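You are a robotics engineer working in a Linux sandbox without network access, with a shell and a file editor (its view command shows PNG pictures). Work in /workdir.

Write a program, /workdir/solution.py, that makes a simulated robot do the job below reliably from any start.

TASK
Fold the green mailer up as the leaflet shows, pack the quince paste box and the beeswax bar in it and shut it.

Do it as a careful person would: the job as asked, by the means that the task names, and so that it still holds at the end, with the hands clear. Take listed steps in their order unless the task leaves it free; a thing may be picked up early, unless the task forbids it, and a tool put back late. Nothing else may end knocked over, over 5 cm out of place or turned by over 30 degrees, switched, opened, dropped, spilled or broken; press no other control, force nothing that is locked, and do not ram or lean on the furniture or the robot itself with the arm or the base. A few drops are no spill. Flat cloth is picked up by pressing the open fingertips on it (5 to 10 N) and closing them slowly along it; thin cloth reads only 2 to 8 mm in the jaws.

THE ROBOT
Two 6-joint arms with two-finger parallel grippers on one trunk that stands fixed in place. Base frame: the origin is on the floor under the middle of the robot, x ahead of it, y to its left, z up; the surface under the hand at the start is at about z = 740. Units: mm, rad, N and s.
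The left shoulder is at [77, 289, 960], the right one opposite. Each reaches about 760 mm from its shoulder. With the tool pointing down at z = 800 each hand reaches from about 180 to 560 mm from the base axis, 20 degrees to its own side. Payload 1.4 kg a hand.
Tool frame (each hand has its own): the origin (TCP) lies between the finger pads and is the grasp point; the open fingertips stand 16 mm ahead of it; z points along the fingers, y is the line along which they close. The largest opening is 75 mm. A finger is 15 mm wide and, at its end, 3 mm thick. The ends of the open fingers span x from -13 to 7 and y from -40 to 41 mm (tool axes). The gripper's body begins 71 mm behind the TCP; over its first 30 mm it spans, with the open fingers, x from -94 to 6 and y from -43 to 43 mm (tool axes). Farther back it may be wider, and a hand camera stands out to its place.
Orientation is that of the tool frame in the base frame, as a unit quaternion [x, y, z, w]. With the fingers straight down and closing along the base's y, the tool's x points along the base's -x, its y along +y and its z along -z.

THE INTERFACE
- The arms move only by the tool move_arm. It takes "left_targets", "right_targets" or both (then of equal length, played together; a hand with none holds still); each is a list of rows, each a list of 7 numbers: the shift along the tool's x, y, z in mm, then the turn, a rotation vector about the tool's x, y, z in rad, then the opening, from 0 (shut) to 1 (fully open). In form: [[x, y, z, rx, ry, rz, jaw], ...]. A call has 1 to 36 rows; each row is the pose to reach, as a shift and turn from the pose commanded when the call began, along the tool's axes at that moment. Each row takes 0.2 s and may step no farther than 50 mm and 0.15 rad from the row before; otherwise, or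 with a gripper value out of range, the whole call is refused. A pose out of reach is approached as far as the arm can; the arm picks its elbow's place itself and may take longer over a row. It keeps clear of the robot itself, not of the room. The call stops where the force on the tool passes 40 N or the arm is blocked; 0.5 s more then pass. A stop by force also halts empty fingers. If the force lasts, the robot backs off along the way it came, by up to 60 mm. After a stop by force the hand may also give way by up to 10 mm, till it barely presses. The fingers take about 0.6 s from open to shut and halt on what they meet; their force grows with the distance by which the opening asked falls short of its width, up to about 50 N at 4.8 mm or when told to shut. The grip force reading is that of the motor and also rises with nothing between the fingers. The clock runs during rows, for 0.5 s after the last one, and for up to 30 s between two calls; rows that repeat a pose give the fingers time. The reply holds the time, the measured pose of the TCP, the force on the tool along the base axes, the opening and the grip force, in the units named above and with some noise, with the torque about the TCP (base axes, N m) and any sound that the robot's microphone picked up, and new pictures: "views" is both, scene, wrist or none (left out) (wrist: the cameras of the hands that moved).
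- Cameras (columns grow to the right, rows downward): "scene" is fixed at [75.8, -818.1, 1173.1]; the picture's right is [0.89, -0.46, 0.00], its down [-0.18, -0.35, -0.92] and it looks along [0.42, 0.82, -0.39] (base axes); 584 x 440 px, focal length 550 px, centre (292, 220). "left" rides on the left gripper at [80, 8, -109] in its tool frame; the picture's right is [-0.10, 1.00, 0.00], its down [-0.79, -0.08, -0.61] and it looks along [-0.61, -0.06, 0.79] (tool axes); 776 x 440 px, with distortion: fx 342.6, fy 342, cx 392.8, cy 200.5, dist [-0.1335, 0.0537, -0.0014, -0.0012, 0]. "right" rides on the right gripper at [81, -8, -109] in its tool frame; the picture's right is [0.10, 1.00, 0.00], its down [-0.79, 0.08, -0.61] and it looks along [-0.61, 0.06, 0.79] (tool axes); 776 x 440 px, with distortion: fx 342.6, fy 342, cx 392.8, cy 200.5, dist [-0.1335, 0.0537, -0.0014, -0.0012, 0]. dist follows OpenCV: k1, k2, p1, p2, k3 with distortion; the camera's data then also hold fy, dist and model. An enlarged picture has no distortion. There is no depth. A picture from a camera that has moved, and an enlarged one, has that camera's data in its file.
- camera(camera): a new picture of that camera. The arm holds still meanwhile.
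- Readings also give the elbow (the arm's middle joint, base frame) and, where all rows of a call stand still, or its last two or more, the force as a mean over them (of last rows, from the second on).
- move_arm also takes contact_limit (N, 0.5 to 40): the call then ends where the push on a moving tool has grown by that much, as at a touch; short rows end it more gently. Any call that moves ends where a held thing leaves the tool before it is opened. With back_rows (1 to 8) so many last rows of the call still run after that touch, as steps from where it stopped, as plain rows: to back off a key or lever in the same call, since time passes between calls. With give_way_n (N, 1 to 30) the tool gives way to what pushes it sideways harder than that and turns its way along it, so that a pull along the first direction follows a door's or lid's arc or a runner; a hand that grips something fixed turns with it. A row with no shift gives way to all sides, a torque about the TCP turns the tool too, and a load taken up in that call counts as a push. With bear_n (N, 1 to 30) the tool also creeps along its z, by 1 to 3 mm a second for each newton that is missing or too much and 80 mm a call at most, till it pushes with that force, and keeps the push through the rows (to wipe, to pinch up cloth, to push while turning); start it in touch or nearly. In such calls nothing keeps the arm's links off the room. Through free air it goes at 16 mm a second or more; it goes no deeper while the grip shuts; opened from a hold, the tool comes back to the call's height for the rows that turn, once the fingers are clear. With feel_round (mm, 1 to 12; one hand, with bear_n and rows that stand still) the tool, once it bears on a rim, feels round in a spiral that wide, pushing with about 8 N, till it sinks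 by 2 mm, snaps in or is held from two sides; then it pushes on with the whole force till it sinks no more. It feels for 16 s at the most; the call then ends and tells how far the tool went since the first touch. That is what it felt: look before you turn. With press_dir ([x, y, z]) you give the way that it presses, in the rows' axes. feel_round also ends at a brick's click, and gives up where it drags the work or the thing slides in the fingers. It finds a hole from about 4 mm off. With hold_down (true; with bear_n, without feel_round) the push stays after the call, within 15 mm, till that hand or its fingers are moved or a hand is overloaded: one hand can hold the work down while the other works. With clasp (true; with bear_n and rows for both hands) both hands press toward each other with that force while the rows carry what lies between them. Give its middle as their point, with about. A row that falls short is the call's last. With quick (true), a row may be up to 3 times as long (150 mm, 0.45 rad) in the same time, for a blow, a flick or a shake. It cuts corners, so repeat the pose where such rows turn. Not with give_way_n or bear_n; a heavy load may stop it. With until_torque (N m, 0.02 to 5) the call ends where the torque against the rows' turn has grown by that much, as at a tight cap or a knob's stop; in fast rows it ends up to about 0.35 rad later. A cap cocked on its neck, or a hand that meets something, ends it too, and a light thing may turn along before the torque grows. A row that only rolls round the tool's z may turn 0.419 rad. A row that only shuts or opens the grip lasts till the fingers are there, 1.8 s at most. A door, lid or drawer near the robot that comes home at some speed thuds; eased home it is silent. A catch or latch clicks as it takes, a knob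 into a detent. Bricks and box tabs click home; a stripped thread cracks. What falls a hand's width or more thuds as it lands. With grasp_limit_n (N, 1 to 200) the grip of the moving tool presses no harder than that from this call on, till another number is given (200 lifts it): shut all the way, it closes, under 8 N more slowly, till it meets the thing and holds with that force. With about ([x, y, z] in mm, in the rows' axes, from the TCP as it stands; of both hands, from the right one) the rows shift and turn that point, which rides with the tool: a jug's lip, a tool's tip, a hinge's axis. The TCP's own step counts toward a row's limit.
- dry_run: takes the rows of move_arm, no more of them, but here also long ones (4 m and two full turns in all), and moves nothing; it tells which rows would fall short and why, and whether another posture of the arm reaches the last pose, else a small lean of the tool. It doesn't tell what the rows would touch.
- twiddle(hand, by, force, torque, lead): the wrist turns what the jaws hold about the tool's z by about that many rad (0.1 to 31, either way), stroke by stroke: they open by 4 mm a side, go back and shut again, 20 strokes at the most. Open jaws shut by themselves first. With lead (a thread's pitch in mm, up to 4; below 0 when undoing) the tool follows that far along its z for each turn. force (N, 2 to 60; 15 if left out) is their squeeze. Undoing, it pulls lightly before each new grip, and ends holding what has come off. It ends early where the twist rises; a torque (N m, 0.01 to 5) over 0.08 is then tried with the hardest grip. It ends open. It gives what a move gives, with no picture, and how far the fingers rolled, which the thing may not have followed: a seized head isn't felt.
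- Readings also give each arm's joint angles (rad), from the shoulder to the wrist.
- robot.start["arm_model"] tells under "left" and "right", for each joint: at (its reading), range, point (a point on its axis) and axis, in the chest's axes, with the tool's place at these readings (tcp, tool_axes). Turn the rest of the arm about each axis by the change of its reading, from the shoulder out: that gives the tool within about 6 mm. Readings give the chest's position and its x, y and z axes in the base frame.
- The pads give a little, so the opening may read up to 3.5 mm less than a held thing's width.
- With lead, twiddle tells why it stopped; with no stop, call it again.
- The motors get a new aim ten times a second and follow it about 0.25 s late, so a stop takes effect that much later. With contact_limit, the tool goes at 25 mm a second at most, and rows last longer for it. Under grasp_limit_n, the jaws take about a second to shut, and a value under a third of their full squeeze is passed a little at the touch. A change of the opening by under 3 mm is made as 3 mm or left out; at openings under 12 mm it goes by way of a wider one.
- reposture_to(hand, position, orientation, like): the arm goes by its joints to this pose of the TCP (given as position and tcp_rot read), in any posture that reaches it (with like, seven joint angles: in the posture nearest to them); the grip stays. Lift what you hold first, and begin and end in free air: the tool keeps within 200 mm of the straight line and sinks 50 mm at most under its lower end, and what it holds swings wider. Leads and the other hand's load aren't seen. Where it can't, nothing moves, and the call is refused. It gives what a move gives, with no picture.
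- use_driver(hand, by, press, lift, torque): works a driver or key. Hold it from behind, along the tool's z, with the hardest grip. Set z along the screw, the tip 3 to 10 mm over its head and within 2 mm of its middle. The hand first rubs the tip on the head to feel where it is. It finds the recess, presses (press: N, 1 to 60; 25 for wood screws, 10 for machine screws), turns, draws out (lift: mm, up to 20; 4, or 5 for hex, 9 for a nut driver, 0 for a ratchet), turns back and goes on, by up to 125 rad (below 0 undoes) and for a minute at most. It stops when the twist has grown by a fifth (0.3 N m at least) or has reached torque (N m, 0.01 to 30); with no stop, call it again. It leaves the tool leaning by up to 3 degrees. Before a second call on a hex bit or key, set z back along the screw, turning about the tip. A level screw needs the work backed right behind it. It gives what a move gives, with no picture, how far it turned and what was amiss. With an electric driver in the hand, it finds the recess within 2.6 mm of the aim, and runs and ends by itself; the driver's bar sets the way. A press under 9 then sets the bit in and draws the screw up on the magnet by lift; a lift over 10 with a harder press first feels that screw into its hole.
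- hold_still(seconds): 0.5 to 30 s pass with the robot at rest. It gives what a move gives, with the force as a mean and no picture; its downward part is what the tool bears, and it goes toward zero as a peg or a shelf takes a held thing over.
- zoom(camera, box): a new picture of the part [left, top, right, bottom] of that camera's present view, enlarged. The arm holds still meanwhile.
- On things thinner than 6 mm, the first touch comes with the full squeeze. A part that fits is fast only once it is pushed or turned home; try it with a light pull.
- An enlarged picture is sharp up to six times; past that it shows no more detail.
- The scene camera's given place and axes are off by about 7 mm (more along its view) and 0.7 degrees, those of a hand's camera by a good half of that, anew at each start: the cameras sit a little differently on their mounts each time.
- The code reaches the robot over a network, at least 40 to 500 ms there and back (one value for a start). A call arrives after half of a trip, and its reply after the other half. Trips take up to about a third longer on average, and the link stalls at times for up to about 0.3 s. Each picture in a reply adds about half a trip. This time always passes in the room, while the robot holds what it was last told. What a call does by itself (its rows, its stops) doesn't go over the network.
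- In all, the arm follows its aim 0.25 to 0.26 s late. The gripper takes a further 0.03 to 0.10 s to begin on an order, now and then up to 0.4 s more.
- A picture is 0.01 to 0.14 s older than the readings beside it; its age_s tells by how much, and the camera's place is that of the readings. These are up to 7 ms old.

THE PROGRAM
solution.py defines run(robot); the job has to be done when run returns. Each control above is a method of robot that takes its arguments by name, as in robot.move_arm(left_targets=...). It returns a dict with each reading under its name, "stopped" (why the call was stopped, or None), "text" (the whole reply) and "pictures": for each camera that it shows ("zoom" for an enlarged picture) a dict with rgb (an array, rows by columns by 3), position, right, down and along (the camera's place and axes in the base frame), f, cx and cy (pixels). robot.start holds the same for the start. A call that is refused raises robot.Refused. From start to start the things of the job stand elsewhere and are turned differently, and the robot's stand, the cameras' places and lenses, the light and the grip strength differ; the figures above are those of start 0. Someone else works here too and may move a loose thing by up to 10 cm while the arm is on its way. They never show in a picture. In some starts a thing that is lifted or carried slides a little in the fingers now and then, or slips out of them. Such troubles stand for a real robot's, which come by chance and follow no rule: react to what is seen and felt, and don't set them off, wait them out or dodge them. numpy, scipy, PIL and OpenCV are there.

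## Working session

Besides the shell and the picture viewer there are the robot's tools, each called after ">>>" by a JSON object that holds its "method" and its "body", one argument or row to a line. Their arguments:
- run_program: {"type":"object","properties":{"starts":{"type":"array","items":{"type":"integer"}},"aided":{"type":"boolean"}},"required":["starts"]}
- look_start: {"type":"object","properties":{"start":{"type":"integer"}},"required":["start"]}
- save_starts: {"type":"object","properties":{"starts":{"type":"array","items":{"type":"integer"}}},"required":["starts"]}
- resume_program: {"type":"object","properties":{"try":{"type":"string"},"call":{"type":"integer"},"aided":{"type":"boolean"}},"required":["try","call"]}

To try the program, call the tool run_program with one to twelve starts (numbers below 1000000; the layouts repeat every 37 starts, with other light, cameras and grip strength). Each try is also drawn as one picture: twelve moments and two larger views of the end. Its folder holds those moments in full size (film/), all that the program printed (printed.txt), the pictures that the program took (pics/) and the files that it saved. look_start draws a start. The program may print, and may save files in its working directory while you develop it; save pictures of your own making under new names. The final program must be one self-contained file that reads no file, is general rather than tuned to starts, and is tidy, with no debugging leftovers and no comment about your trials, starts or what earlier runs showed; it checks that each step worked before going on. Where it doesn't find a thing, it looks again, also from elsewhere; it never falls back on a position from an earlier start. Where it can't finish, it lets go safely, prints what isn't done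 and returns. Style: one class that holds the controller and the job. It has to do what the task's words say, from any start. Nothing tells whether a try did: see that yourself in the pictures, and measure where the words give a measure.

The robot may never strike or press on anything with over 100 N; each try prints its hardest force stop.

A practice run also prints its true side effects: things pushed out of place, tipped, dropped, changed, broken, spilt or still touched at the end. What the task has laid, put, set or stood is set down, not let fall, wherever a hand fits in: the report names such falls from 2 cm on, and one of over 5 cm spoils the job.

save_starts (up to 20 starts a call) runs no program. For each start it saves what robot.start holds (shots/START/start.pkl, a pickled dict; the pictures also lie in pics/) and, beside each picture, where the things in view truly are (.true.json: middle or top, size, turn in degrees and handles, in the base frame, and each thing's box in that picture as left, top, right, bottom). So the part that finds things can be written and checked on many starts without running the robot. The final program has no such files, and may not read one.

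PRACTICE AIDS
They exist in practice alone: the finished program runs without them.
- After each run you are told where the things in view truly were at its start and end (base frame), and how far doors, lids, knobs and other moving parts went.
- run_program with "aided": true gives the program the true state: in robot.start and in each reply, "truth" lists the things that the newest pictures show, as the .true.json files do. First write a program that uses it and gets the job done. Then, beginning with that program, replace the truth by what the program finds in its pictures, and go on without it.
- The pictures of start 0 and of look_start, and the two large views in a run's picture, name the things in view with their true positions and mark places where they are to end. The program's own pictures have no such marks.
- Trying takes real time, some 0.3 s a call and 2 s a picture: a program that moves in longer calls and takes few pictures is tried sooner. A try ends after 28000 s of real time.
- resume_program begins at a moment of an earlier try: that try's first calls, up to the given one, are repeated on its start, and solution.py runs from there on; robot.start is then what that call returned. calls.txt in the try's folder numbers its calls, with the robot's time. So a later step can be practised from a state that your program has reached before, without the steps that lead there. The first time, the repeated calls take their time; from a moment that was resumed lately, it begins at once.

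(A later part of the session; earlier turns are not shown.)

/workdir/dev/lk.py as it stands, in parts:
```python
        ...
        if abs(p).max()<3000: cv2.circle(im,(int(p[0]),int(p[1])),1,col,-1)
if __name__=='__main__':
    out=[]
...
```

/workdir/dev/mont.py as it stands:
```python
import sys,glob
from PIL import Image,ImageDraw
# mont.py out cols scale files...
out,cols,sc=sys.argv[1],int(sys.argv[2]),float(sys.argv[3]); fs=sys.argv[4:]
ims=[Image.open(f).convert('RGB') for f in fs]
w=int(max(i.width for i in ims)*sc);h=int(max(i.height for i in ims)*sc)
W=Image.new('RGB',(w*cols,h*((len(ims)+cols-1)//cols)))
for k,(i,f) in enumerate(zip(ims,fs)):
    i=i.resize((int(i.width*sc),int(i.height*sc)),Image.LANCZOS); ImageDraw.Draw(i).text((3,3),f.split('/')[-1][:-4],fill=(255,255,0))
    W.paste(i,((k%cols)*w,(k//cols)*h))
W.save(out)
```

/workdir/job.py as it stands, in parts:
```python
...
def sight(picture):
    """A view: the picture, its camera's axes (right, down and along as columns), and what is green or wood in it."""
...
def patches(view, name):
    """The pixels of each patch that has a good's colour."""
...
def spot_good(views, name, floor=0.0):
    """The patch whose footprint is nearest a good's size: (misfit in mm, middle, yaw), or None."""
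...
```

>>> {"method": "run_program", "body": {
  "starts": [0,1,4,5]
}}

```text
start 0: the program ran to its end; ended at 884 s after 614 calls; force stops 3, the hardest at 64 N; side effects: quince paste box was let fall 4 cm into its place; picture: runs/070_start0/film.png
truly, at the start (base frame, mm): green mailer middle [433.0, -103.0, 741.0], turned -14.0 degrees; quince paste box middle [486.0, 309.0, 749.0], turned 53.0 degrees; green mailer inside top [434.0, -99.0, 743.0], turned -14.0 degrees; beeswax bar middle [346.0, -350.0, 749.0], turned -18.0 degrees; green mailer left lid wing middle [371.0, 101.0, 741.0], turned to 0.0 degrees (shut 90.0, open 0.0); green mailer left back ear middle [338.0, 14.0, 741.0], turned to 0.0 degrees (shut 90.0, open 0.0); green mailer left front ear middle [293.0, -161.0, 741.0], turned to -0.0 degrees (shut 90.0, open 0.0); green mailer left outer wall middle [306.0, -71.0, 741.0], turned to -0.0 degrees (shut 90.0, open 0.0); green mailer lid middle [478.0, 73.0, 741.0], turned to -0.0 degrees (shut 90.0, open 0.0); green mailer left wall top middle [272.0, -62.0, 741.0], turned to 0.0 degrees (shut 90.0, open 0.0); green mailer left inner wall middle [237.0, -53.0, 741.0], turned to 0.0 degrees (shut 90.0, open 0.0); green mailer back wall middle [456.0, -14.0, 741.0], turned to -0.0 degrees (shut 90.0, open 0.0); green mailer front wall middle [411.0, -192.0, 741.0], turned to 0.0 degrees (shut 90.0, open 0.0); green mailer tuck flap middle [499.0, 156.0, 741.0], turned to -0.0 degrees (shut 90.0, open 0.0); green mailer right lid wing middle [586.0, 45.0, 741.0], turned to 0.0 degrees (shut 90.0, open 0.0); green mailer right front ear middle [528.0, -221.0, 741.0], turned to -0.0 degrees (shut 90.0, open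 0.0)
truly, at the end (base frame, mm): green mailer middle [427.0, 5.0, 741.0], turned -89.0 degrees; quince paste box middle [445.0, 136.0, 749.0], turned 2.0 degrees; green mailer left wall top middle [426.0, 100.0, 806.0], turned to 91.6 degrees (shut 90.0, open 0.0); green mailer right wall top middle [428.0, -90.0, 806.0], turned to 93.6 degrees (shut 90.0, open 0.0); green mailer left outer wall middle [426.0, 103.0, 774.0], turned to 89.6 degrees (shut 90.0, open 0.0); green mailer right outer wall middle [428.0, -94.0, 774.0], turned to 89.6 degrees (shut 90.0, open 0.0); green mailer left inner wall middle [427.0, 96.0, 774.0], turned to 87.8 degrees (shut 90.0, open 0.0); green mailer right inner wall middle [428.0, -87.0, 774.0], turned to 85.7 degrees (shut 90.0, open 0.0); green mailer left lid wing middle [428.0, 90.0, 780.0], turned to 94.7 degrees (shut 90.0, open 0.0); green mailer right lid wing middle [429.0, -80.0, 780.0], turned to 95.4 degrees (shut 90.0, open 0.0); green mailer front wall middle [368.0, 4.0, 774.0], turned to 89.4 degrees (shut 90.0, open 0.0); green mailer tuck flap middle [371.0, 4.0, 773.0], turned to 88.1 degrees (shut 90.0, open 0.0); green mailer lid middle [428.0, 5.0, 804.0], turned to 91.5 degrees (shut 90.0, open 0.0); green mailer back wall middle [486.0, 5.0, 774.0], turned to 90.8 degrees (shut 90.0, open 0.0)
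truly, parts that move: green mailer left lid wing turns from 90 (shut) to 0 (open) degrees: 0 at the start, -1.6 to 172 on the way, 94.7 at the end; green mailer left back ear turns from 90 (shut) to 0 (open) degrees: 0 at the start, -28.3 to 156.8 on the way, 89.5 at the end; green mailer left front ear turns from 90 (shut) to 0 (open) degrees: -0 at the start, -29.7 to 155.7 on the way, 89.5 at the end; green mailer left outer wall turns from 90 (shut) to 0 (open) degrees: -0 at the start, -0 to 90.5 on the way, 89.6 at the end; green mailer lid turns from 90 (shut) to 0 (open) degrees: -0 at the start, -32.1 to 91.5 on the way, 91.5 at the end; green mailer left wall top turns from 90 (shut) to 0 (open) degrees: 0 at the start, -0.3 to 99.2 on the way, 91.6 at the end; green mailer left inner wall turns from 90 (shut) to 0 (open) degrees: 0 at the start, 0 to 111.6 on the way, 87.8 at the end; green mailer back wall turns from 90 (shut) to 0 (open) degrees: -0 at the start, -0.1 to 148.2 on the way, 90.8 at the end
The mailer is folded, packed and shut.

start 1: the program ran to its end; ended at 80 s after 47 calls; force stops 0; side effects: none; picture: runs/070_start1/film.png
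truly, at the start (base frame, mm): green mailer middle [279.0, 91.0, 741.0], turned -77.0 degrees; quince paste box middle [381.0, 347.0, 749.0], turned -132.0 degrees; green mailer inside top [283.0, 92.0, 743.0], turned -77.0 degrees; beeswax bar middle [475.0, -203.0, 749.0], turned 108.0 degrees; green mailer left back ear middle [340.0, 230.0, 741.0], turned to 0.0 degrees (shut 90.0, open 0.0); green mailer left wall top middle [242.0, 254.0, 741.0], turned to 0.0 degrees (shut 90.0, open 0.0); green mailer left outer wall middle [250.0, 219.0, 741.0], turned to -0.0 degrees (shut 90.0, open 0.0); green mailer left inner wall middle [235.0, 289.0, 741.0], turned to 0.0 degrees (shut 90.0, open 0.0); green mailer left lid wing middle [432.0, 240.0, 741.0], turned to 0.0 degrees (shut 90.0, open 0.0); green mailer left front ear middle [164.0, 190.0, 741.0], turned to -0.0 degrees (shut 90.0, open 0.0); green mailer back wall middle [368.0, 112.0, 741.0], turned to -0.0 degrees (shut 90.0, open 0.0); green mailer lid middle [456.0, 131.0, 741.0], turned to -0.0 degrees (shut 90.0, open 0.0); green mailer front wall middle [190.0, 71.0, 741.0], turned to 0.0 degrees (shut 90.0, open 0.0); green mailer tuck flap middle [540.0, 150.0, 741.0], turned to -0.0 degrees (shut 90.0, open 0.0); green mailer right back ear middle [394.0, -7.0, 741.0], turned to 0.0 degrees (shut 90.0, open 0.0); green mailer right outer wall middle [308.0, -36.0, 741.0], turned to -0.0 degrees (shut 90.0, open 0.0)
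truly, at the end (base frame, mm): green mailer middle [279.0, 91.0, 741.0], turned -77.0 degrees; quince paste box middle [439.0, 457.0, 749.0], turned 179.0 degrees; green mailer inside top [283.0, 92.0, 743.0], turned -77.0 degrees; beeswax bar middle [475.0, -203.0, 749.0], turned 108.0 degrees; green mailer left back ear middle [340.0, 230.0, 741.0], turned to 0.0 degrees (shut 90.0, open 0.0); green mailer left inner wall middle [235.0, 289.0, 741.0], turned to 0.0 degrees (shut 90.0, open 0.0); green mailer left lid wing middle [432.0, 240.0, 741.0], turned to 0.0 degrees (shut 90.0, open 0.0); green mailer left wall top middle [242.0, 254.0, 741.0], turned to 0.0 degrees (shut 90.0, open 0.0); green mailer left outer wall middle [250.0, 219.0, 741.0], turned to -0.0 degrees (shut 90.0, open 0.0); green mailer back wall middle [368.0, 112.0, 741.0], turned to -0.0 degrees (shut 90.0, open 0.0); green mailer right inner wall middle [323.0, -106.0, 741.0], turned to 0.0 degrees (shut 90.0, open 0.0); green mailer lid middle [456.0, 131.0, 741.0], turned to -0.0 degrees (shut 90.0, open 0.0); green mailer left front ear middle [164.0, 190.0, 741.0], turned to -0.0 degrees (shut 90.0, open 0.0); green mailer right wall top middle [316.0, -71.0, 741.0], turned to 0.0 degrees (shut 90.0, open 0.0); green mailer tuck flap middle [540.0, 150.0, 741.0], turned to -0.0 degrees (shut 90.0, open 0.0); green mailer right outer wall middle [308.0, -36.0, 741.0], turned to -0.0 degrees (shut 90.0, open 0.0)
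truly, parts that move: green mailer left back ear turns from 90 (shut) to 0 (open) degrees: 0 at the start, 0 to 0 on the way, 0 at the end; green mailer left wall top turns from 90 (shut) to 0 (open) degrees: 0 at the start, 0 to 0 on the way, 0 at the end; green mailer left outer wall turns from 90 (shut) to 0 (open) degrees: -0 at the start, -0 to -0 on the way, -0 at the end; green mailer left inner wall turns from 90 (shut) to 0 (open) degrees: 0 at the start, 0 to 0 on the way, 0 at the end; green mailer left lid wing turns from 90 (shut) to 0 (open) degrees: 0 at the start, 0 to 0 on the way, 0 at the end; green mailer left front ear turns from 90 (shut) to 0 (open) degrees: -0 at the start, -0 to -0 on the way, -0 at the end; green mailer back wall turns from 90 (shut) to 0 (open) degrees: -0 at the start, -0 to -0 on the way, -0 at the end; green mailer lid turns from 90 (shut) to 0 (open) degrees: -0 at the start, -0 to -0 on the way, -0 at the end
Stopped, as the beeswax bar cannot be gripped. Not done: clear a place for the mailer, fold the front wall, fold the back wall, turn the mailer, fold the ears, fold the side walls, pack the goods, crease the tuck flap, fold the wings, shut the lid.

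start 4: the program ran to its end; ended at 1069 s after 587 calls; force stops 1, the hardest at 40 N; side effects: none; picture: runs/070_start4/film.png
truly, at the start (base frame, mm): green mailer middle [395.0, -9.0, 741.0], turned -99.0 degrees; quince paste box middle [544.0, 204.0, 749.0], turned 60.0 degrees; green mailer inside top [399.0, -9.0, 743.0], turned -99.0 degrees; beeswax bar middle [527.0, -245.0, 749.0], turned 70.0 degrees; green mailer right inner wall middle [364.0, -208.0, 741.0], turned to 0.0 degrees (shut 90.0, open 0.0); green mailer left inner wall middle [427.0, 191.0, 741.0], turned to 0.0 degrees (shut 90.0, open 0.0); green mailer right wall top middle [369.0, -174.0, 741.0], turned to 0.0 degrees (shut 90.0, open 0.0); green mailer left wall top middle [421.0, 156.0, 741.0], turned to 0.0 degrees (shut 90.0, open 0.0); green mailer right outer wall middle [375.0, -138.0, 741.0], turned to -0.0 degrees (shut 90.0, open 0.0); green mailer right front ear middle [287.0, -114.0, 741.0], turned to -0.0 degrees (shut 90.0, open 0.0); green mailer left front ear middle [325.0, 125.0, 741.0], turned to -0.0 degrees (shut 90.0, open 0.0)
truly, at the end (base frame, mm): green mailer middle [433.0, 0.0, 741.0], turned -90.0 degrees; green mailer right wall top middle [433.0, -96.0, 806.0], turned to 93.1 degrees (shut 90.0, open 0.0); green mailer right outer wall middle [433.0, -99.0, 774.0], turned to 89.6 degrees (shut 90.0, open 0.0); green mailer left wall top middle [432.0, 95.0, 806.0], turned to 92.1 degrees (shut 90.0, open 0.0); green mailer right inner wall middle [433.0, -92.0, 774.0], turned to 86.2 degrees (shut 90.0, open 0.0); green mailer right lid wing middle [434.0, -84.0, 780.0], turned to 96.9 degrees (shut 90.0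, open 0.0); green mailer left outer wall middle [432.0, 98.0, 774.0], turned to 89.6 degrees (shut 90.0, open 0.0); green mailer left inner wall middle [432.0, 91.0, 774.0], turned to 87.3 degrees (shut 90.0, open 0.0); green mailer left lid wing middle [433.0, 84.0, 780.0], turned to 95.6 degrees (shut 90.0, open 0.0); green mailer front wall middle [373.0, -1.0, 774.0], turned to 89.4 degrees (shut 90.0, open 0.0); green mailer tuck flap middle [376.0, -1.0, 773.0], turned to 88.1 degrees (shut 90.0, open 0.0); green mailer lid middle [433.0, 0.0, 804.0], turned to 91.5 degrees (shut 90.0, open 0.0); green mailer back wall middle [491.0, 0.0, 774.0], turned to 90.8 degrees (shut 90.0, open 0.0)
truly, parts that move: green mailer right inner wall turns from 90 (shut) to 0 (open) degrees: 0 at the start, -0.1 to 112.1 on the way, 86.2 at the end; green mailer left inner wall turns from 90 (shut) to 0 (open) degrees: 0 at the start, -0.1 to 112.4 on the way, 87.3 at the end; green mailer right wall top turns from 90 (shut) to 0 (open) degrees: 0 at the start, -0.1 to 99.2 on the way, 93.1 at the end; green mailer left wall top turns from 90 (shut) to 0 (open) degrees: 0 at the start, 0 to 99.2 on the way, 92.1 at the end; green mailer right outer wall turns from 90 (shut) to 0 (open) degrees: -0 at the start, -0 to 90.5 on the way, 89.6 at the end; green mailer right front ear turns from 90 (shut) to 0 (open) degrees: -0 at the start, -33.3 to 152.8 on the way, 89.5 at the end; green mailer left front ear turns from 90 (shut) to 0 (open) degrees: -0 at the start, -33.3 to 157.1 on the way, 89.5 at the end; green mailer left outer wall turns from 90 (shut) to 0 (open) degrees: -0 at the start, -0 to 90.5 on the way, 89.6 at the end
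The mailer is folded, packed and shut.

start 5: the program ran to its end; ended at 896 s after 601 calls; force stops 1, the hardest at 40 N; side effects: beeswax was dropped, not set down; beeswax bar was let fall 6 cm into its place; picture: runs/070_start5/film.png
truly, at the start (base frame, mm): green mailer middle [440.0, -136.0, 741.0], turned -93.0 degrees; quince paste box middle [580.0, 202.0, 749.0], turned -148.0 degrees; green mailer inside top [444.0, -136.0, 743.0], turned -93.0 degrees; beeswax bar middle [573.0, -419.0, 749.0], turned 103.0 degrees; green mailer right inner wall middle [429.0, -338.0, 741.0], turned to 0.0 degrees (shut 90.0, open 0.0); green mailer right wall top middle [431.0, -303.0, 741.0], turned to 0.0 degrees (shut 90.0, open 0.0); green mailer right front ear middle [343.0, -252.0, 741.0], turned to -0.0 degrees (shut 90.0, open 0.0); green mailer right outer wall middle [433.0, -267.0, 741.0], turned to -0.0 degrees (shut 90.0, open 0.0); green mailer left inner wall middle [451.0, 66.0, 741.0], turned to 0.0 degrees (shut 90.0, open 0.0)
truly, at the end (base frame, mm): green mailer middle [426.0, 4.0, 741.0], turned -90.0 degrees; quince paste box middle [425.0, 33.0, 752.0], turned -179.0 degrees; green mailer inside top [430.0, 4.0, 743.0], turned -90.0 degrees; beeswax bar middle [457.0, -117.0, 749.0], turned 180.0 degrees; green mailer right lid wing middle [490.0, -108.0, 864.0], turned to -0.2 degrees (shut 90.0, open 0.0); green mailer right wall top middle [426.0, -91.0, 806.0], turned to 91.7 degrees (shut 90.0, open 0.0); green mailer left lid wing middle [491.0, 115.0, 864.0], turned to -0.3 degrees (shut 90.0, open 0.0); green mailer left wall top middle [427.0, 99.0, 806.0], turned to 92.2 degrees (shut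 90.0, open 0.0); green mailer right outer wall middle [426.0, -95.0, 774.0], turned to 89.6 degrees (shut 90.0, open 0.0); green mailer left front ear middle [394.0, 99.0, 773.0], turned to 89.5 degrees (shut 90.0, open 0.0); green mailer right inner wall middle [426.0, -88.0, 774.0], turned to 87.7 degrees (shut 90.0, open 0.0); green mailer right back ear middle [459.0, -92.0, 773.0], turned to 89.5 degrees (shut 90.0, open 0.0); green mailer left outer wall middle [427.0, 102.0, 774.0], turned to 89.6 degrees (shut 90.0, open 0.0); green mailer left inner wall middle [427.0, 95.0, 774.0], turned to 87.1 degrees (shut 90.0, open 0.0); green mailer tuck flap middle [471.0, 4.0, 938.0], turned to 57.9 degrees (shut 90.0, open 0.0); green mailer lid middle [490.0, 3.0, 864.0], turned to -3.9 degrees (shut 90.0, open 0.0)
truly, parts that move: green mailer right inner wall turns from 90 (shut) to 0 (open) degrees: 0 at the start, -0.2 to 111.1 on the way, 87.7 at the end; green mailer right wall top turns from 90 (shut) to 0 (open) degrees: 0 at the start, -1.2 to 99.4 on the way, 91.7 at the end; green mailer right front ear turns from 90 (shut) to 0 (open) degrees: -0 at the start, -26.5 to 158.6 on the way, 89.5 at the end; green mailer right outer wall turns from 90 (shut) to 0 (open) degrees: -0 at the start, -0.1 to 90.5 on the way, 89.6 at the end; green mailer left inner wall turns from 90 (shut) to 0 (open) degrees: 0 at the start, 0 to 111.1 on the way, 87.1 at the end; green mailer front wall turns from 90 (shut) to 0 (open) degrees: 0 at the start, 0 to 147.4 on the way, 89.6 at the end; green mailer left front ear turns from 90 (shut) to 0 (open) degrees: -0 at the start, -26.5 to 155.9 on the way, 89.5 at the end; green mailer left wall top turns from 90 (shut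) to 0 (open) degrees: 0 at the start, -0.2 to 97.2 on the way, 92.2 at the end
Stopped, as a wing of the lid does not fold. Not done: fold the wings, shut the lid.
```

```bash
cd /workdir; ls runs/070_start0 runs/070_start0/pics | head -40; head -c 1500 runs/070_start1/calls.txt; echo; wc runs/070_start*/calls.txt
```

```text
runs/070_start0:
calls.txt
film
film.png
pics
printed.txt
solution.py

runs/070_start0/pics:
000_left.json
000_left.png
000_right.json
000_right.png
000_scene.json
000_scene.png
003_left.json
003_left.png
004_right.json
004_right.png
008_left.json
008_left.png
009_right.json
009_right.png
012_left.json
012_left.png
013_right.json
013_right.png
017_left.json
017_left.png
018_right.json
018_right.png
021_left.json
021_left.png
033_right.json
033_right.png
045_left.json
045_left.png
046_right.json
046_right.png
050_left.json
1 2.8 s move_arm
2 3.6 s move_arm
3 3.7 s camera
4 3.8 s camera
5 6.3 s move_arm
6 7.1 s move_arm
7 7.2 s camera
8 7.3 s camera
9 9.9 s move_arm
10 10.7 s move_arm
11 10.8 s camera
12 10.9 s camera
13 13.4 s move_arm
14 14.2 s move_arm
15 14.2 s camera
16 14.4 s camera
17 20.9 s move_arm
18 21.0 s camera
19 21.9 s move_arm
20 22.9 s move_arm
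21 25.4 s move_arm
22 26.2 s move_arm
23 28.4 s move_arm
24 30.0 s move_arm
25 31.3 s move_arm
26 32.5 s move_arm
27 36.3 s move_arm
28 36.4 s camera
29 41.3 s move_arm
30 41.4 s camera
31 46.3 s move_arm
32 46.4 s camera
33 51.3 s move_arm
34 51.4 s camera
35 56.3 s move_arm
36 56.3 s camera
37 61.3 s move_arm
38 61.4 s camera
39 66.3 s move_arm
40 66.4 s camera
41 71.3 s move_arm
42 71.4 s camera
43 72.7 s move_arm
44 74.3 s move_arm
45 75.2 s move_arm
46 76.8 s move_arm
47 79.6 s move_arm

  614  2456 12542 runs/070_start0/calls.txt
   47   188   841 runs/070_start1/calls.txt
  587  2348 12047 runs/070_start4/calls.txt
  601  2404 12244 runs/070_start5/calls.txt
 1849  7396 37674 total
```

View /workdir/runs/070_start1/film.png

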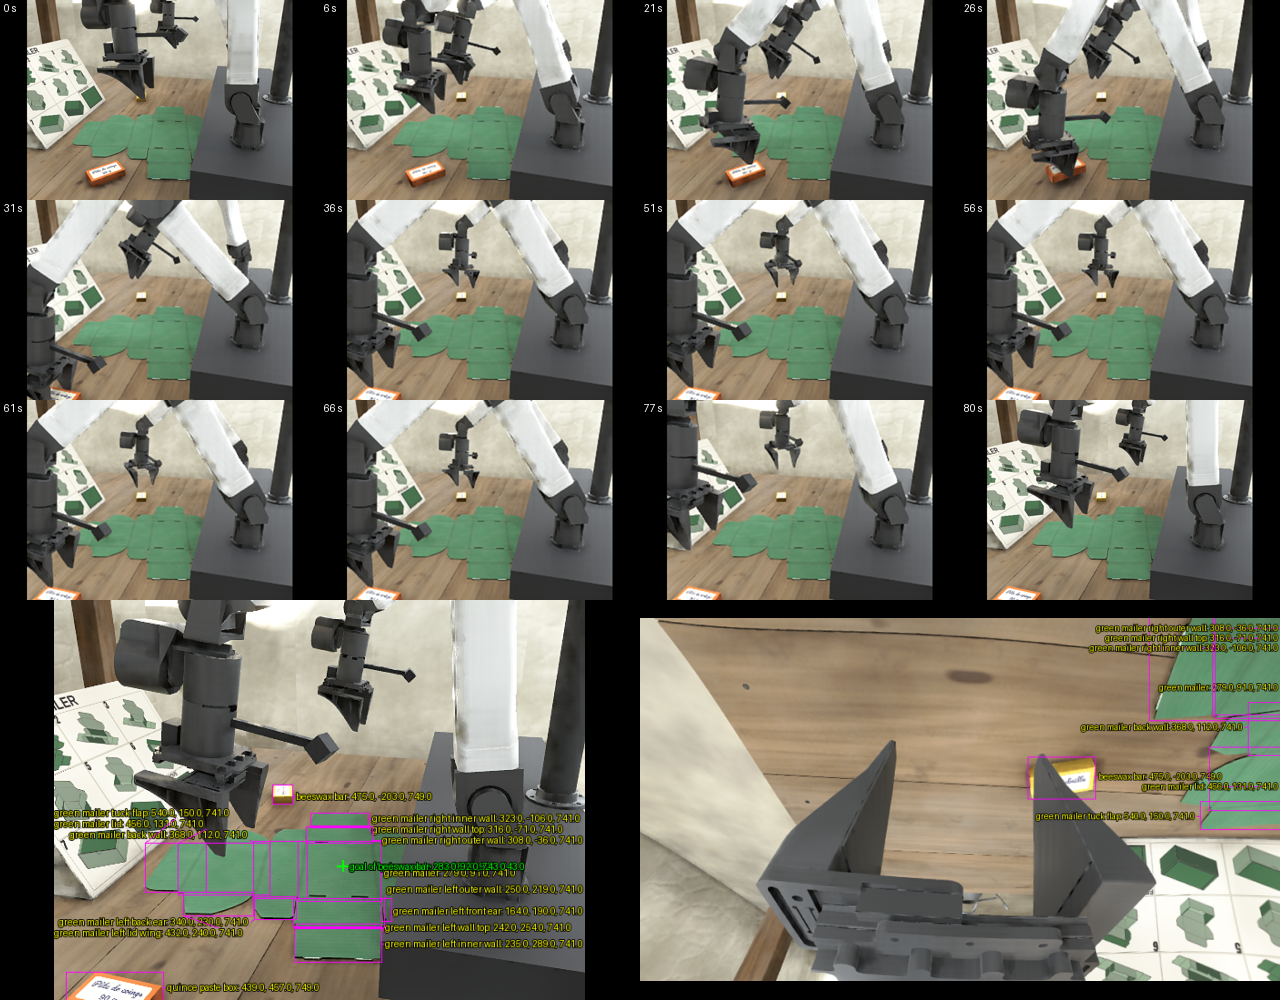

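```bash
cd /workdir; ls runs/070_start1/pics; cat runs/070_start1/pics/028_right.json; python3 dev/mont.py pics/m.png 2 0.8 runs/070_start1/pics/0{28,30,32,42}_right.png
```

```text
000_left.json
000_left.png
000_right.json
000_right.png
000_scene.json
000_scene.png
003_left.json
003_left.png
004_right.json
004_right.png
008_left.json
008_left.png
009_right.json
009_right.png
012_left.json
012_left.png
013_right.json
013_right.png
017_left.json
017_left.png
018_right.json
018_right.png
021_left.json
021_left.png
034_right.json
034_right.png
036_right.json
036_right.png
039_right.json
039_right.png
042_right.json
042_right.png
044_right.json
044_right.png
047_right.json
047_right.png
050_right.json
050_right.png
053_right.json
053_right.pngcat: runs/070_start1/pics/028_right.json: No such file or directory
Traceback (most recent call last):
  File "/workdir/dev/mont.py", line 5, in <module>
    ims=[Image.open(f).convert('RGB') for f in fs]
         ~~~~~~~~~~^^^
FileNotFoundError: [Errno 2] No such file or directory: 'runs/070_start1/pics/028_right.png'
```

View /workdir/pics/m.png

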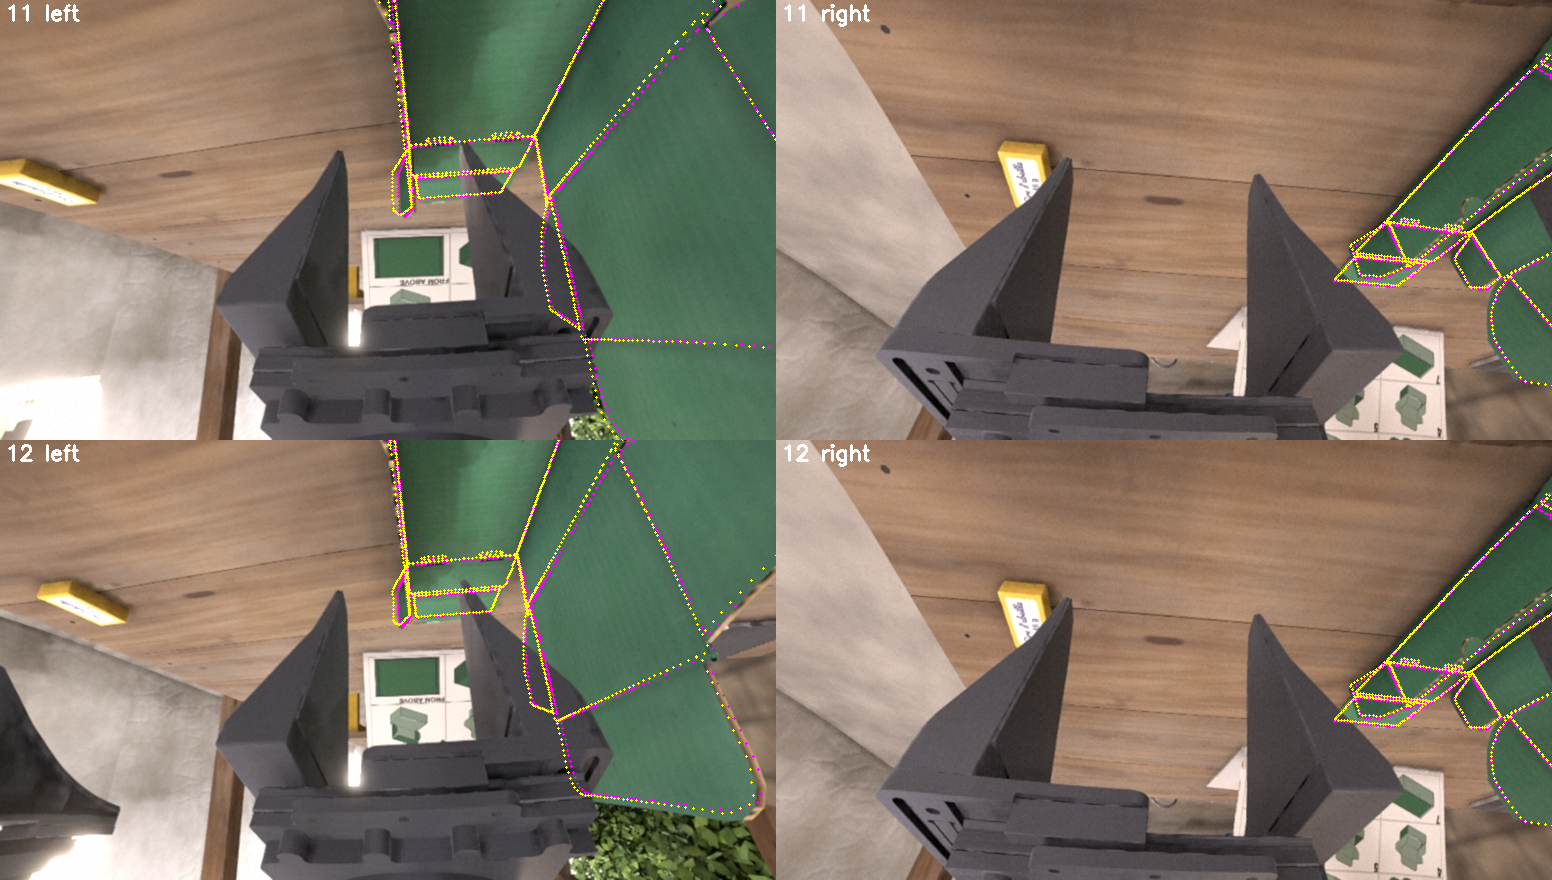

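```bash
cd /workdir; cat runs/070_start1/pics/034_right.json; python3 dev/mont.py pics/m.png 2 0.8 runs/070_start1/pics/0{34,36,39,53}_right.png
```

```text
{"position": [438.8, -305.5, 903.2], "right": [-0.9823, 0.1695, 0.0799], "down": [0.171, 0.6364, 0.7521], "along": [0.0768, 0.7525, -0.6542], "f": 342.6, "cx": 392.8, "cy": 200.5, "fy": 342.0, "dist": [-0.1335, 0.0537, -0.0014, -0.0012, 0], "model": "radial", "age_s": 0.045}
```

View /workdir/pics/m.png

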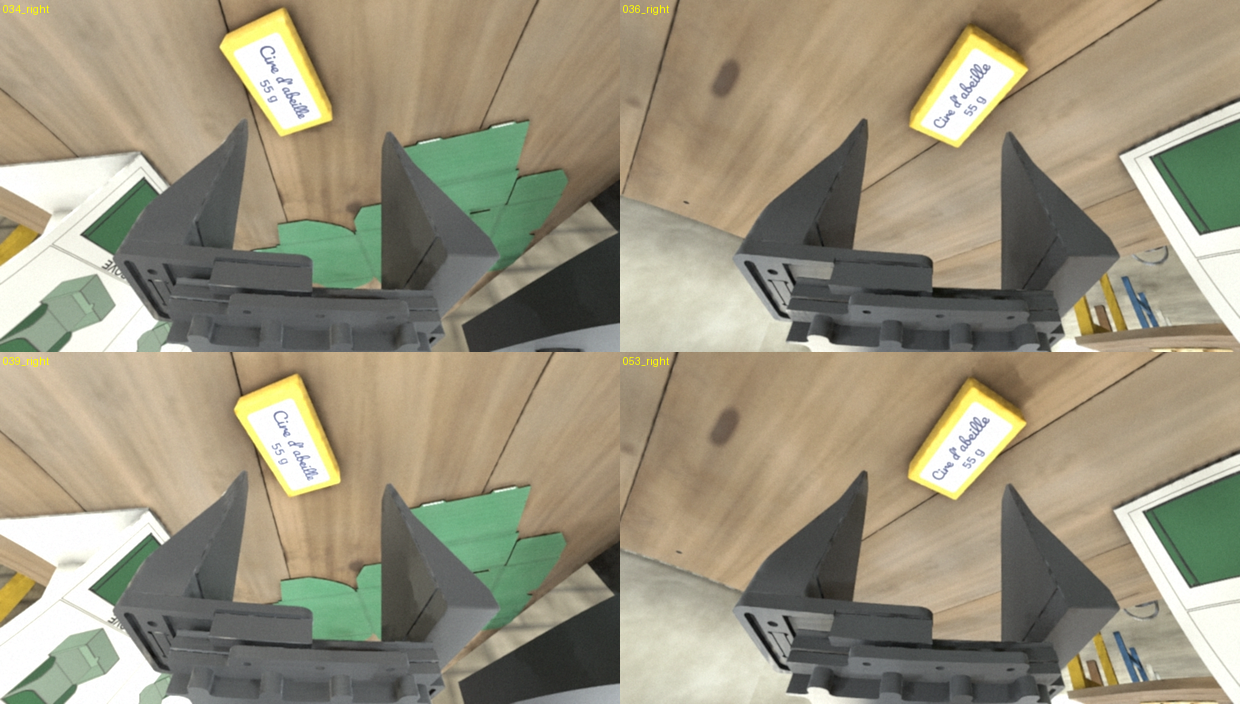

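```bash
cd /workdir; cat > dev/t_g.py <<'E'
import sys,json,numpy as np,cv2
sys.path.insert(0,'/workdir')
from job import *
from PIL import Image
def load(p):
    d=json.load(open(p[:-4]+'.json')); d['rgb']=np.array(Image.open(p).convert('RGB'))
    if 'dist' in d: d['dist']=np.array(d['dist'])
    return sight(d)
if __name__=='__main__':
  out=[]
  for p in sys.argv[1:]:
    v=load(p); print(p,spot_good([v],'beeswax bar'))
    im=v['rgb'].copy()
    for px in patches(v,'beeswax bar'): px=px.reshape(-1,2); im[px[:,1],px[:,0]]=(255,0,255)
    out.append(np.hstack([v['rgb'][:220,200:560],im[:220,200:560]]))
    b=cv2.GaussianBlur(np.float32(v['rgb'])/255,(0,0),0.7); h=cv2.cvtColor(b,cv2.COLOR_RGB2HSV)
    m=(h[...,0]>30)&(h[...,0]<75)&(h[...,1]>0.45)&(h[...,2]>0.8); m[220:]=0
    print(np.percentile(h[m],[5,25,50,75,95],axis=0).round(2).T)
  Image.fromarray(np.vstack(out)).resize((1440,440*len(out))).save('pics/m.png')
E
python3 dev/t_g.py runs/070_start1/pics/0{34,36}_right.png; ls shots | head -50; ls dev | tr '\n' ' '
```

```text
runs/070_start1/pics/034_right.png (16.522201538085938, array([ 448.56811523, -221.05276489,  740.        ]), 124.14340209960938)
[[44.12 51.37 58.11 59.69 60.09]
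 [ 0.47  0.5   0.52  0.56  0.62]
 [ 0.85  0.99  1.    1.    1.  ]]
runs/070_start1/pics/036_right.png (12.673107147216797, array([ 457.50158691, -198.05532837,  740.        ]), 74.9615478515625)
[[44.91 51.97 56.86 58.45 59.97]
 [ 0.46  0.5   0.53  0.57  0.65]
 [ 0.84  0.98  1.    1.    1.  ]]
0
1
10
11
12
13
14
15
16
17
18
19
2
3
4
5
6
7
8
9
__pycache__ cal1.pkl cal1.py cal2.py cal3.py cal4.py cal5.py cal6.pkl cal6.py cal7.py cal8.py clear.py clr.py core.py d_ears.py d_lid.py d_side.py d_sq.py d_sq2.py dbg.py hand.py job_064.py job_065.py job_069.py kin.py last.sh lg.sh lib.py lid.sh lk.py log.sh mont.py old probe_fit.py probe_fit2.py probe_fit3.py probe_fit4.py probe_pts.pkl rect.py s1.py s2.py s3.py s4.py s5.py s5_061.py see.py sh.sh sol_watch.py t_c1.py t_c2.py t_cal.py t_fake.py t_g.py t_goods.py t_goods2.py t_look.py t_sl.py t_track.py t_track2.py t_w.py top.py watch.py 
```

View /workdir/pics/m.png

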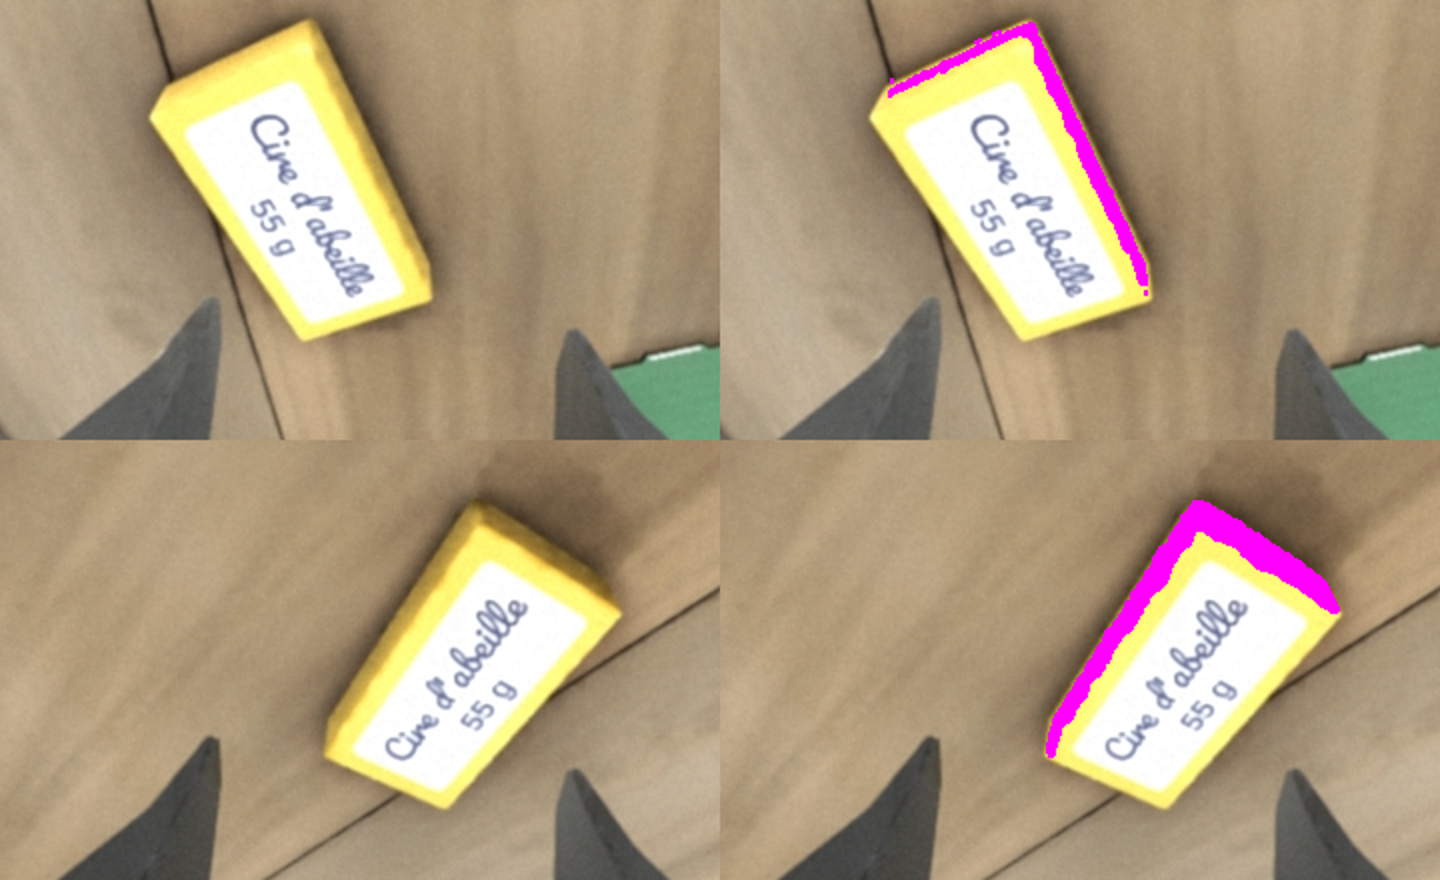

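View /workdir/runs/070_start0/film.png

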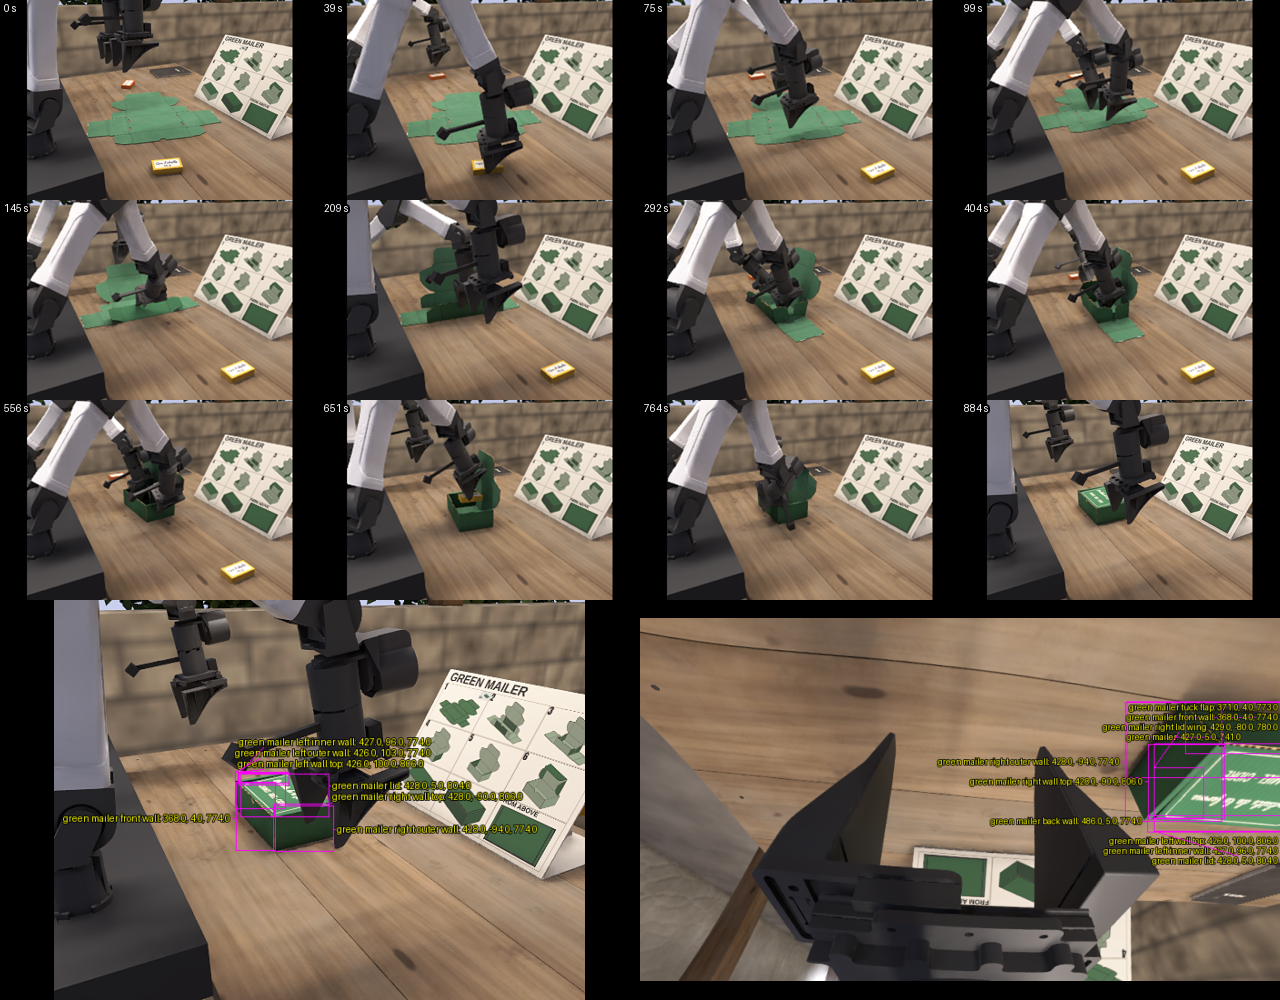

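```bash
cd /workdir; for s in 0 5; do echo; echo start $s; grep camera runs/070_start$s/calls.txt | awk '{printf "%s@%d ",$1,$2}'; echo; ls runs/070_start$s/pics | grep png | tr '\n' ' ' | sed 's/.png//g; s/_left/l/g; s/_right/r/g'; done
```

```text
start 0
3@2 4@2 7@6 8@6 11@9 12@10 15@13 16@13 18@20 28@34 38@47 39@48 42@51 43@51 45@54 47@56 58@71 59@71 67@84 68@84 70@88 71@88 84@108 101@128 109@146 134@190 135@190 137@193 138@193 141@202 142@202 156@221 157@222 159@225 160@226 188@266 191@270 192@271 220@310 236@337 243@351 279@400 301@434 304@438 305@438 321@463 339@488 346@502 379@548 401@581 405@586 406@587 409@593 410@594 424@610 425@610 427@613 433@622 434@622 436@625 444@633 447@638 453@647 454@647 456@651 464@659 468@665 469@665 472@672 473@672 487@689 488@689 497@703 513@726 514@726 516@731 517@731 525@741 545@770 546@770 548@775 549@775 557@785 577@813 578@813 585@823 612@880 613@880 
000l 000r 000_scene 003l 004r 008l 009r 012l 013r 017l 018r 021l 033r 045l 046r 050l 051r 053r 056r 069l 070r 080l 081r 084r 085l 101r 121l 131l 160l 161r 163r 164l 168l 169r 185l 186r 188r 189l 220r 223l 224r 255l 272l 280l 318l 342l 345r 346l 363r 382r 390r 424r 447r 452l 453r 456l 457r 471l 472r 474l 481l 482r 484l 492l 495r 501l 502r 505r 513r 517l 518r 521r 522l 537l 538r 547l 564l 565r 567r 568l 576l 597l 598r 600l 601r 609r 630l 631r 638l 666l 667r 
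start 5
3@4 4@5 7@8 8@9 11@13 12@13 15@17 16@17 18@24 28@42 39@60 40@61 48@75 49@76 57@91 58@91 61@95 62@96 65@99 66@100 69@104 70@104 73@108 74@108 76@115 77@115 90@137 107@158 115@177 140@224 141@224 143@227 144@228 147@237 148@237 162@258 163@259 165@262 166@263 194@306 197@311 198@312 226@354 242@383 249@397 282@447 304@482 307@488 308@488 321@511 354@560 376@597 380@603 381@603 384@610 385@611 399@629 400@629 402@633 408@642 409@643 411@646 419@655 422@661 424@663 430@673 431@674 433@677 441@687 445@693 446@694 449@701 450@702 464@719 465@720 474@735 490@760 491@760 500@775 516@798 517@799 519@802 520@802 528@812 529@812 531@815 532@815 540@825 541@825 544@831 545@832 559@847 560@848 562@851 563@851 571@861 572@861 574@864 575@864 583@874 584@874 586@877 587@877 595@887 596@888 
000l 000r 000_scene 003l 004r 008l 009r 013l 014r 017l 018r 021l 034r 048l 049r 059l 061r 071l 072r 076l 077r 081l 082r 085l 086r 090l 091r 094l 095r 111l 130r 140r 168r 169l 171l 172r 176r 177l 192l 193r 196r 197l 228r 231l 232r 262l 280l 287l 323l 346l 349r 350l 364r 399r 422r 426l 427r 430l 431r 446l 447r 449l 455l 456r 459l 467l 470r 472r 478l 479r 481r 490r 494l 495r 498l 499r 514l 515r 524l 541l 542r 551l 567l 568r 571r 572l 580l 581r 583r 584l 592l 593r 596l 597r 612l 613r 615r 616l 624l 625r 627r 628l 636l 637r 639r 640l 649l 650r 
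```

```bash
cd /workdir; P=runs/070_start0/pics; python3 dev/mont.py pics/m.png 3 0.66 $P/471_left.png $P/472_right.png $P/474_left.png $P/481_left.png $P/482_right.png $P/484_left.png $P/492_left.png $P/501_left.png $P/513_right.png;  P=runs/070_start5/pics; python3 dev/mont.py pics/m2.png 3 0.66 $P/467_left.png $P/470_right.png $P/472_right.png $P/478_left.png $P/479_right.png $P/481_right.png $P/490_right.png $P/494_left.png $P/495_right.png; sed -n 424,447p runs/070_start0/calls.txt | tr '\n' ';'; echo; sed -n 420,446p runs/070_start5/calls.txt | tr '\n' ';'
```

```text
424 610.5 s camera;425 610.6 s camera;426 613.8 s move_arm;427 613.9 s camera;428 614.9 s move_arm;429 615.9 s move_arm;430 618.1 s move_arm;431 618.9 s move_arm;432 622.1 s move_arm;433 622.2 s camera;434 622.3 s camera;435 625.0 s move_arm;436 625.0 s camera;437 626.0 s move_arm;438 627.0 s move_arm;439 628.0 s move_arm;440 629.6 s move_arm;441 630.5 s move_arm;442 631.6 s move_arm;443 633.0 s move_arm;444 633.1 s camera;445 636.1 s move_arm;446 638.7 s move_arm;447 638.8 s camera;
420 658.4 s move_arm;421 661.1 s move_arm;422 661.3 s camera;423 663.4 s move_arm;424 663.6 s camera;425 664.7 s move_arm;426 665.8 s move_arm;427 669.0 s move_arm;428 669.9 s move_arm;429 673.6 s move_arm;430 673.8 s camera;431 674.1 s camera;432 676.9 s move_arm;433 677.1 s camera;434 678.2 s move_arm;435 679.4 s move_arm;436 681.3 s move_arm;437 683.0 s move_arm;438 684.4 s move_arm;439 685.7 s move_arm;440 687.0 s move_arm;441 687.2 s camera;442 690.3 s move_arm;443 692.6 s move_arm;444 693.6 s move_arm;445 693.7 s camera;446 694.1 s camera;
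```

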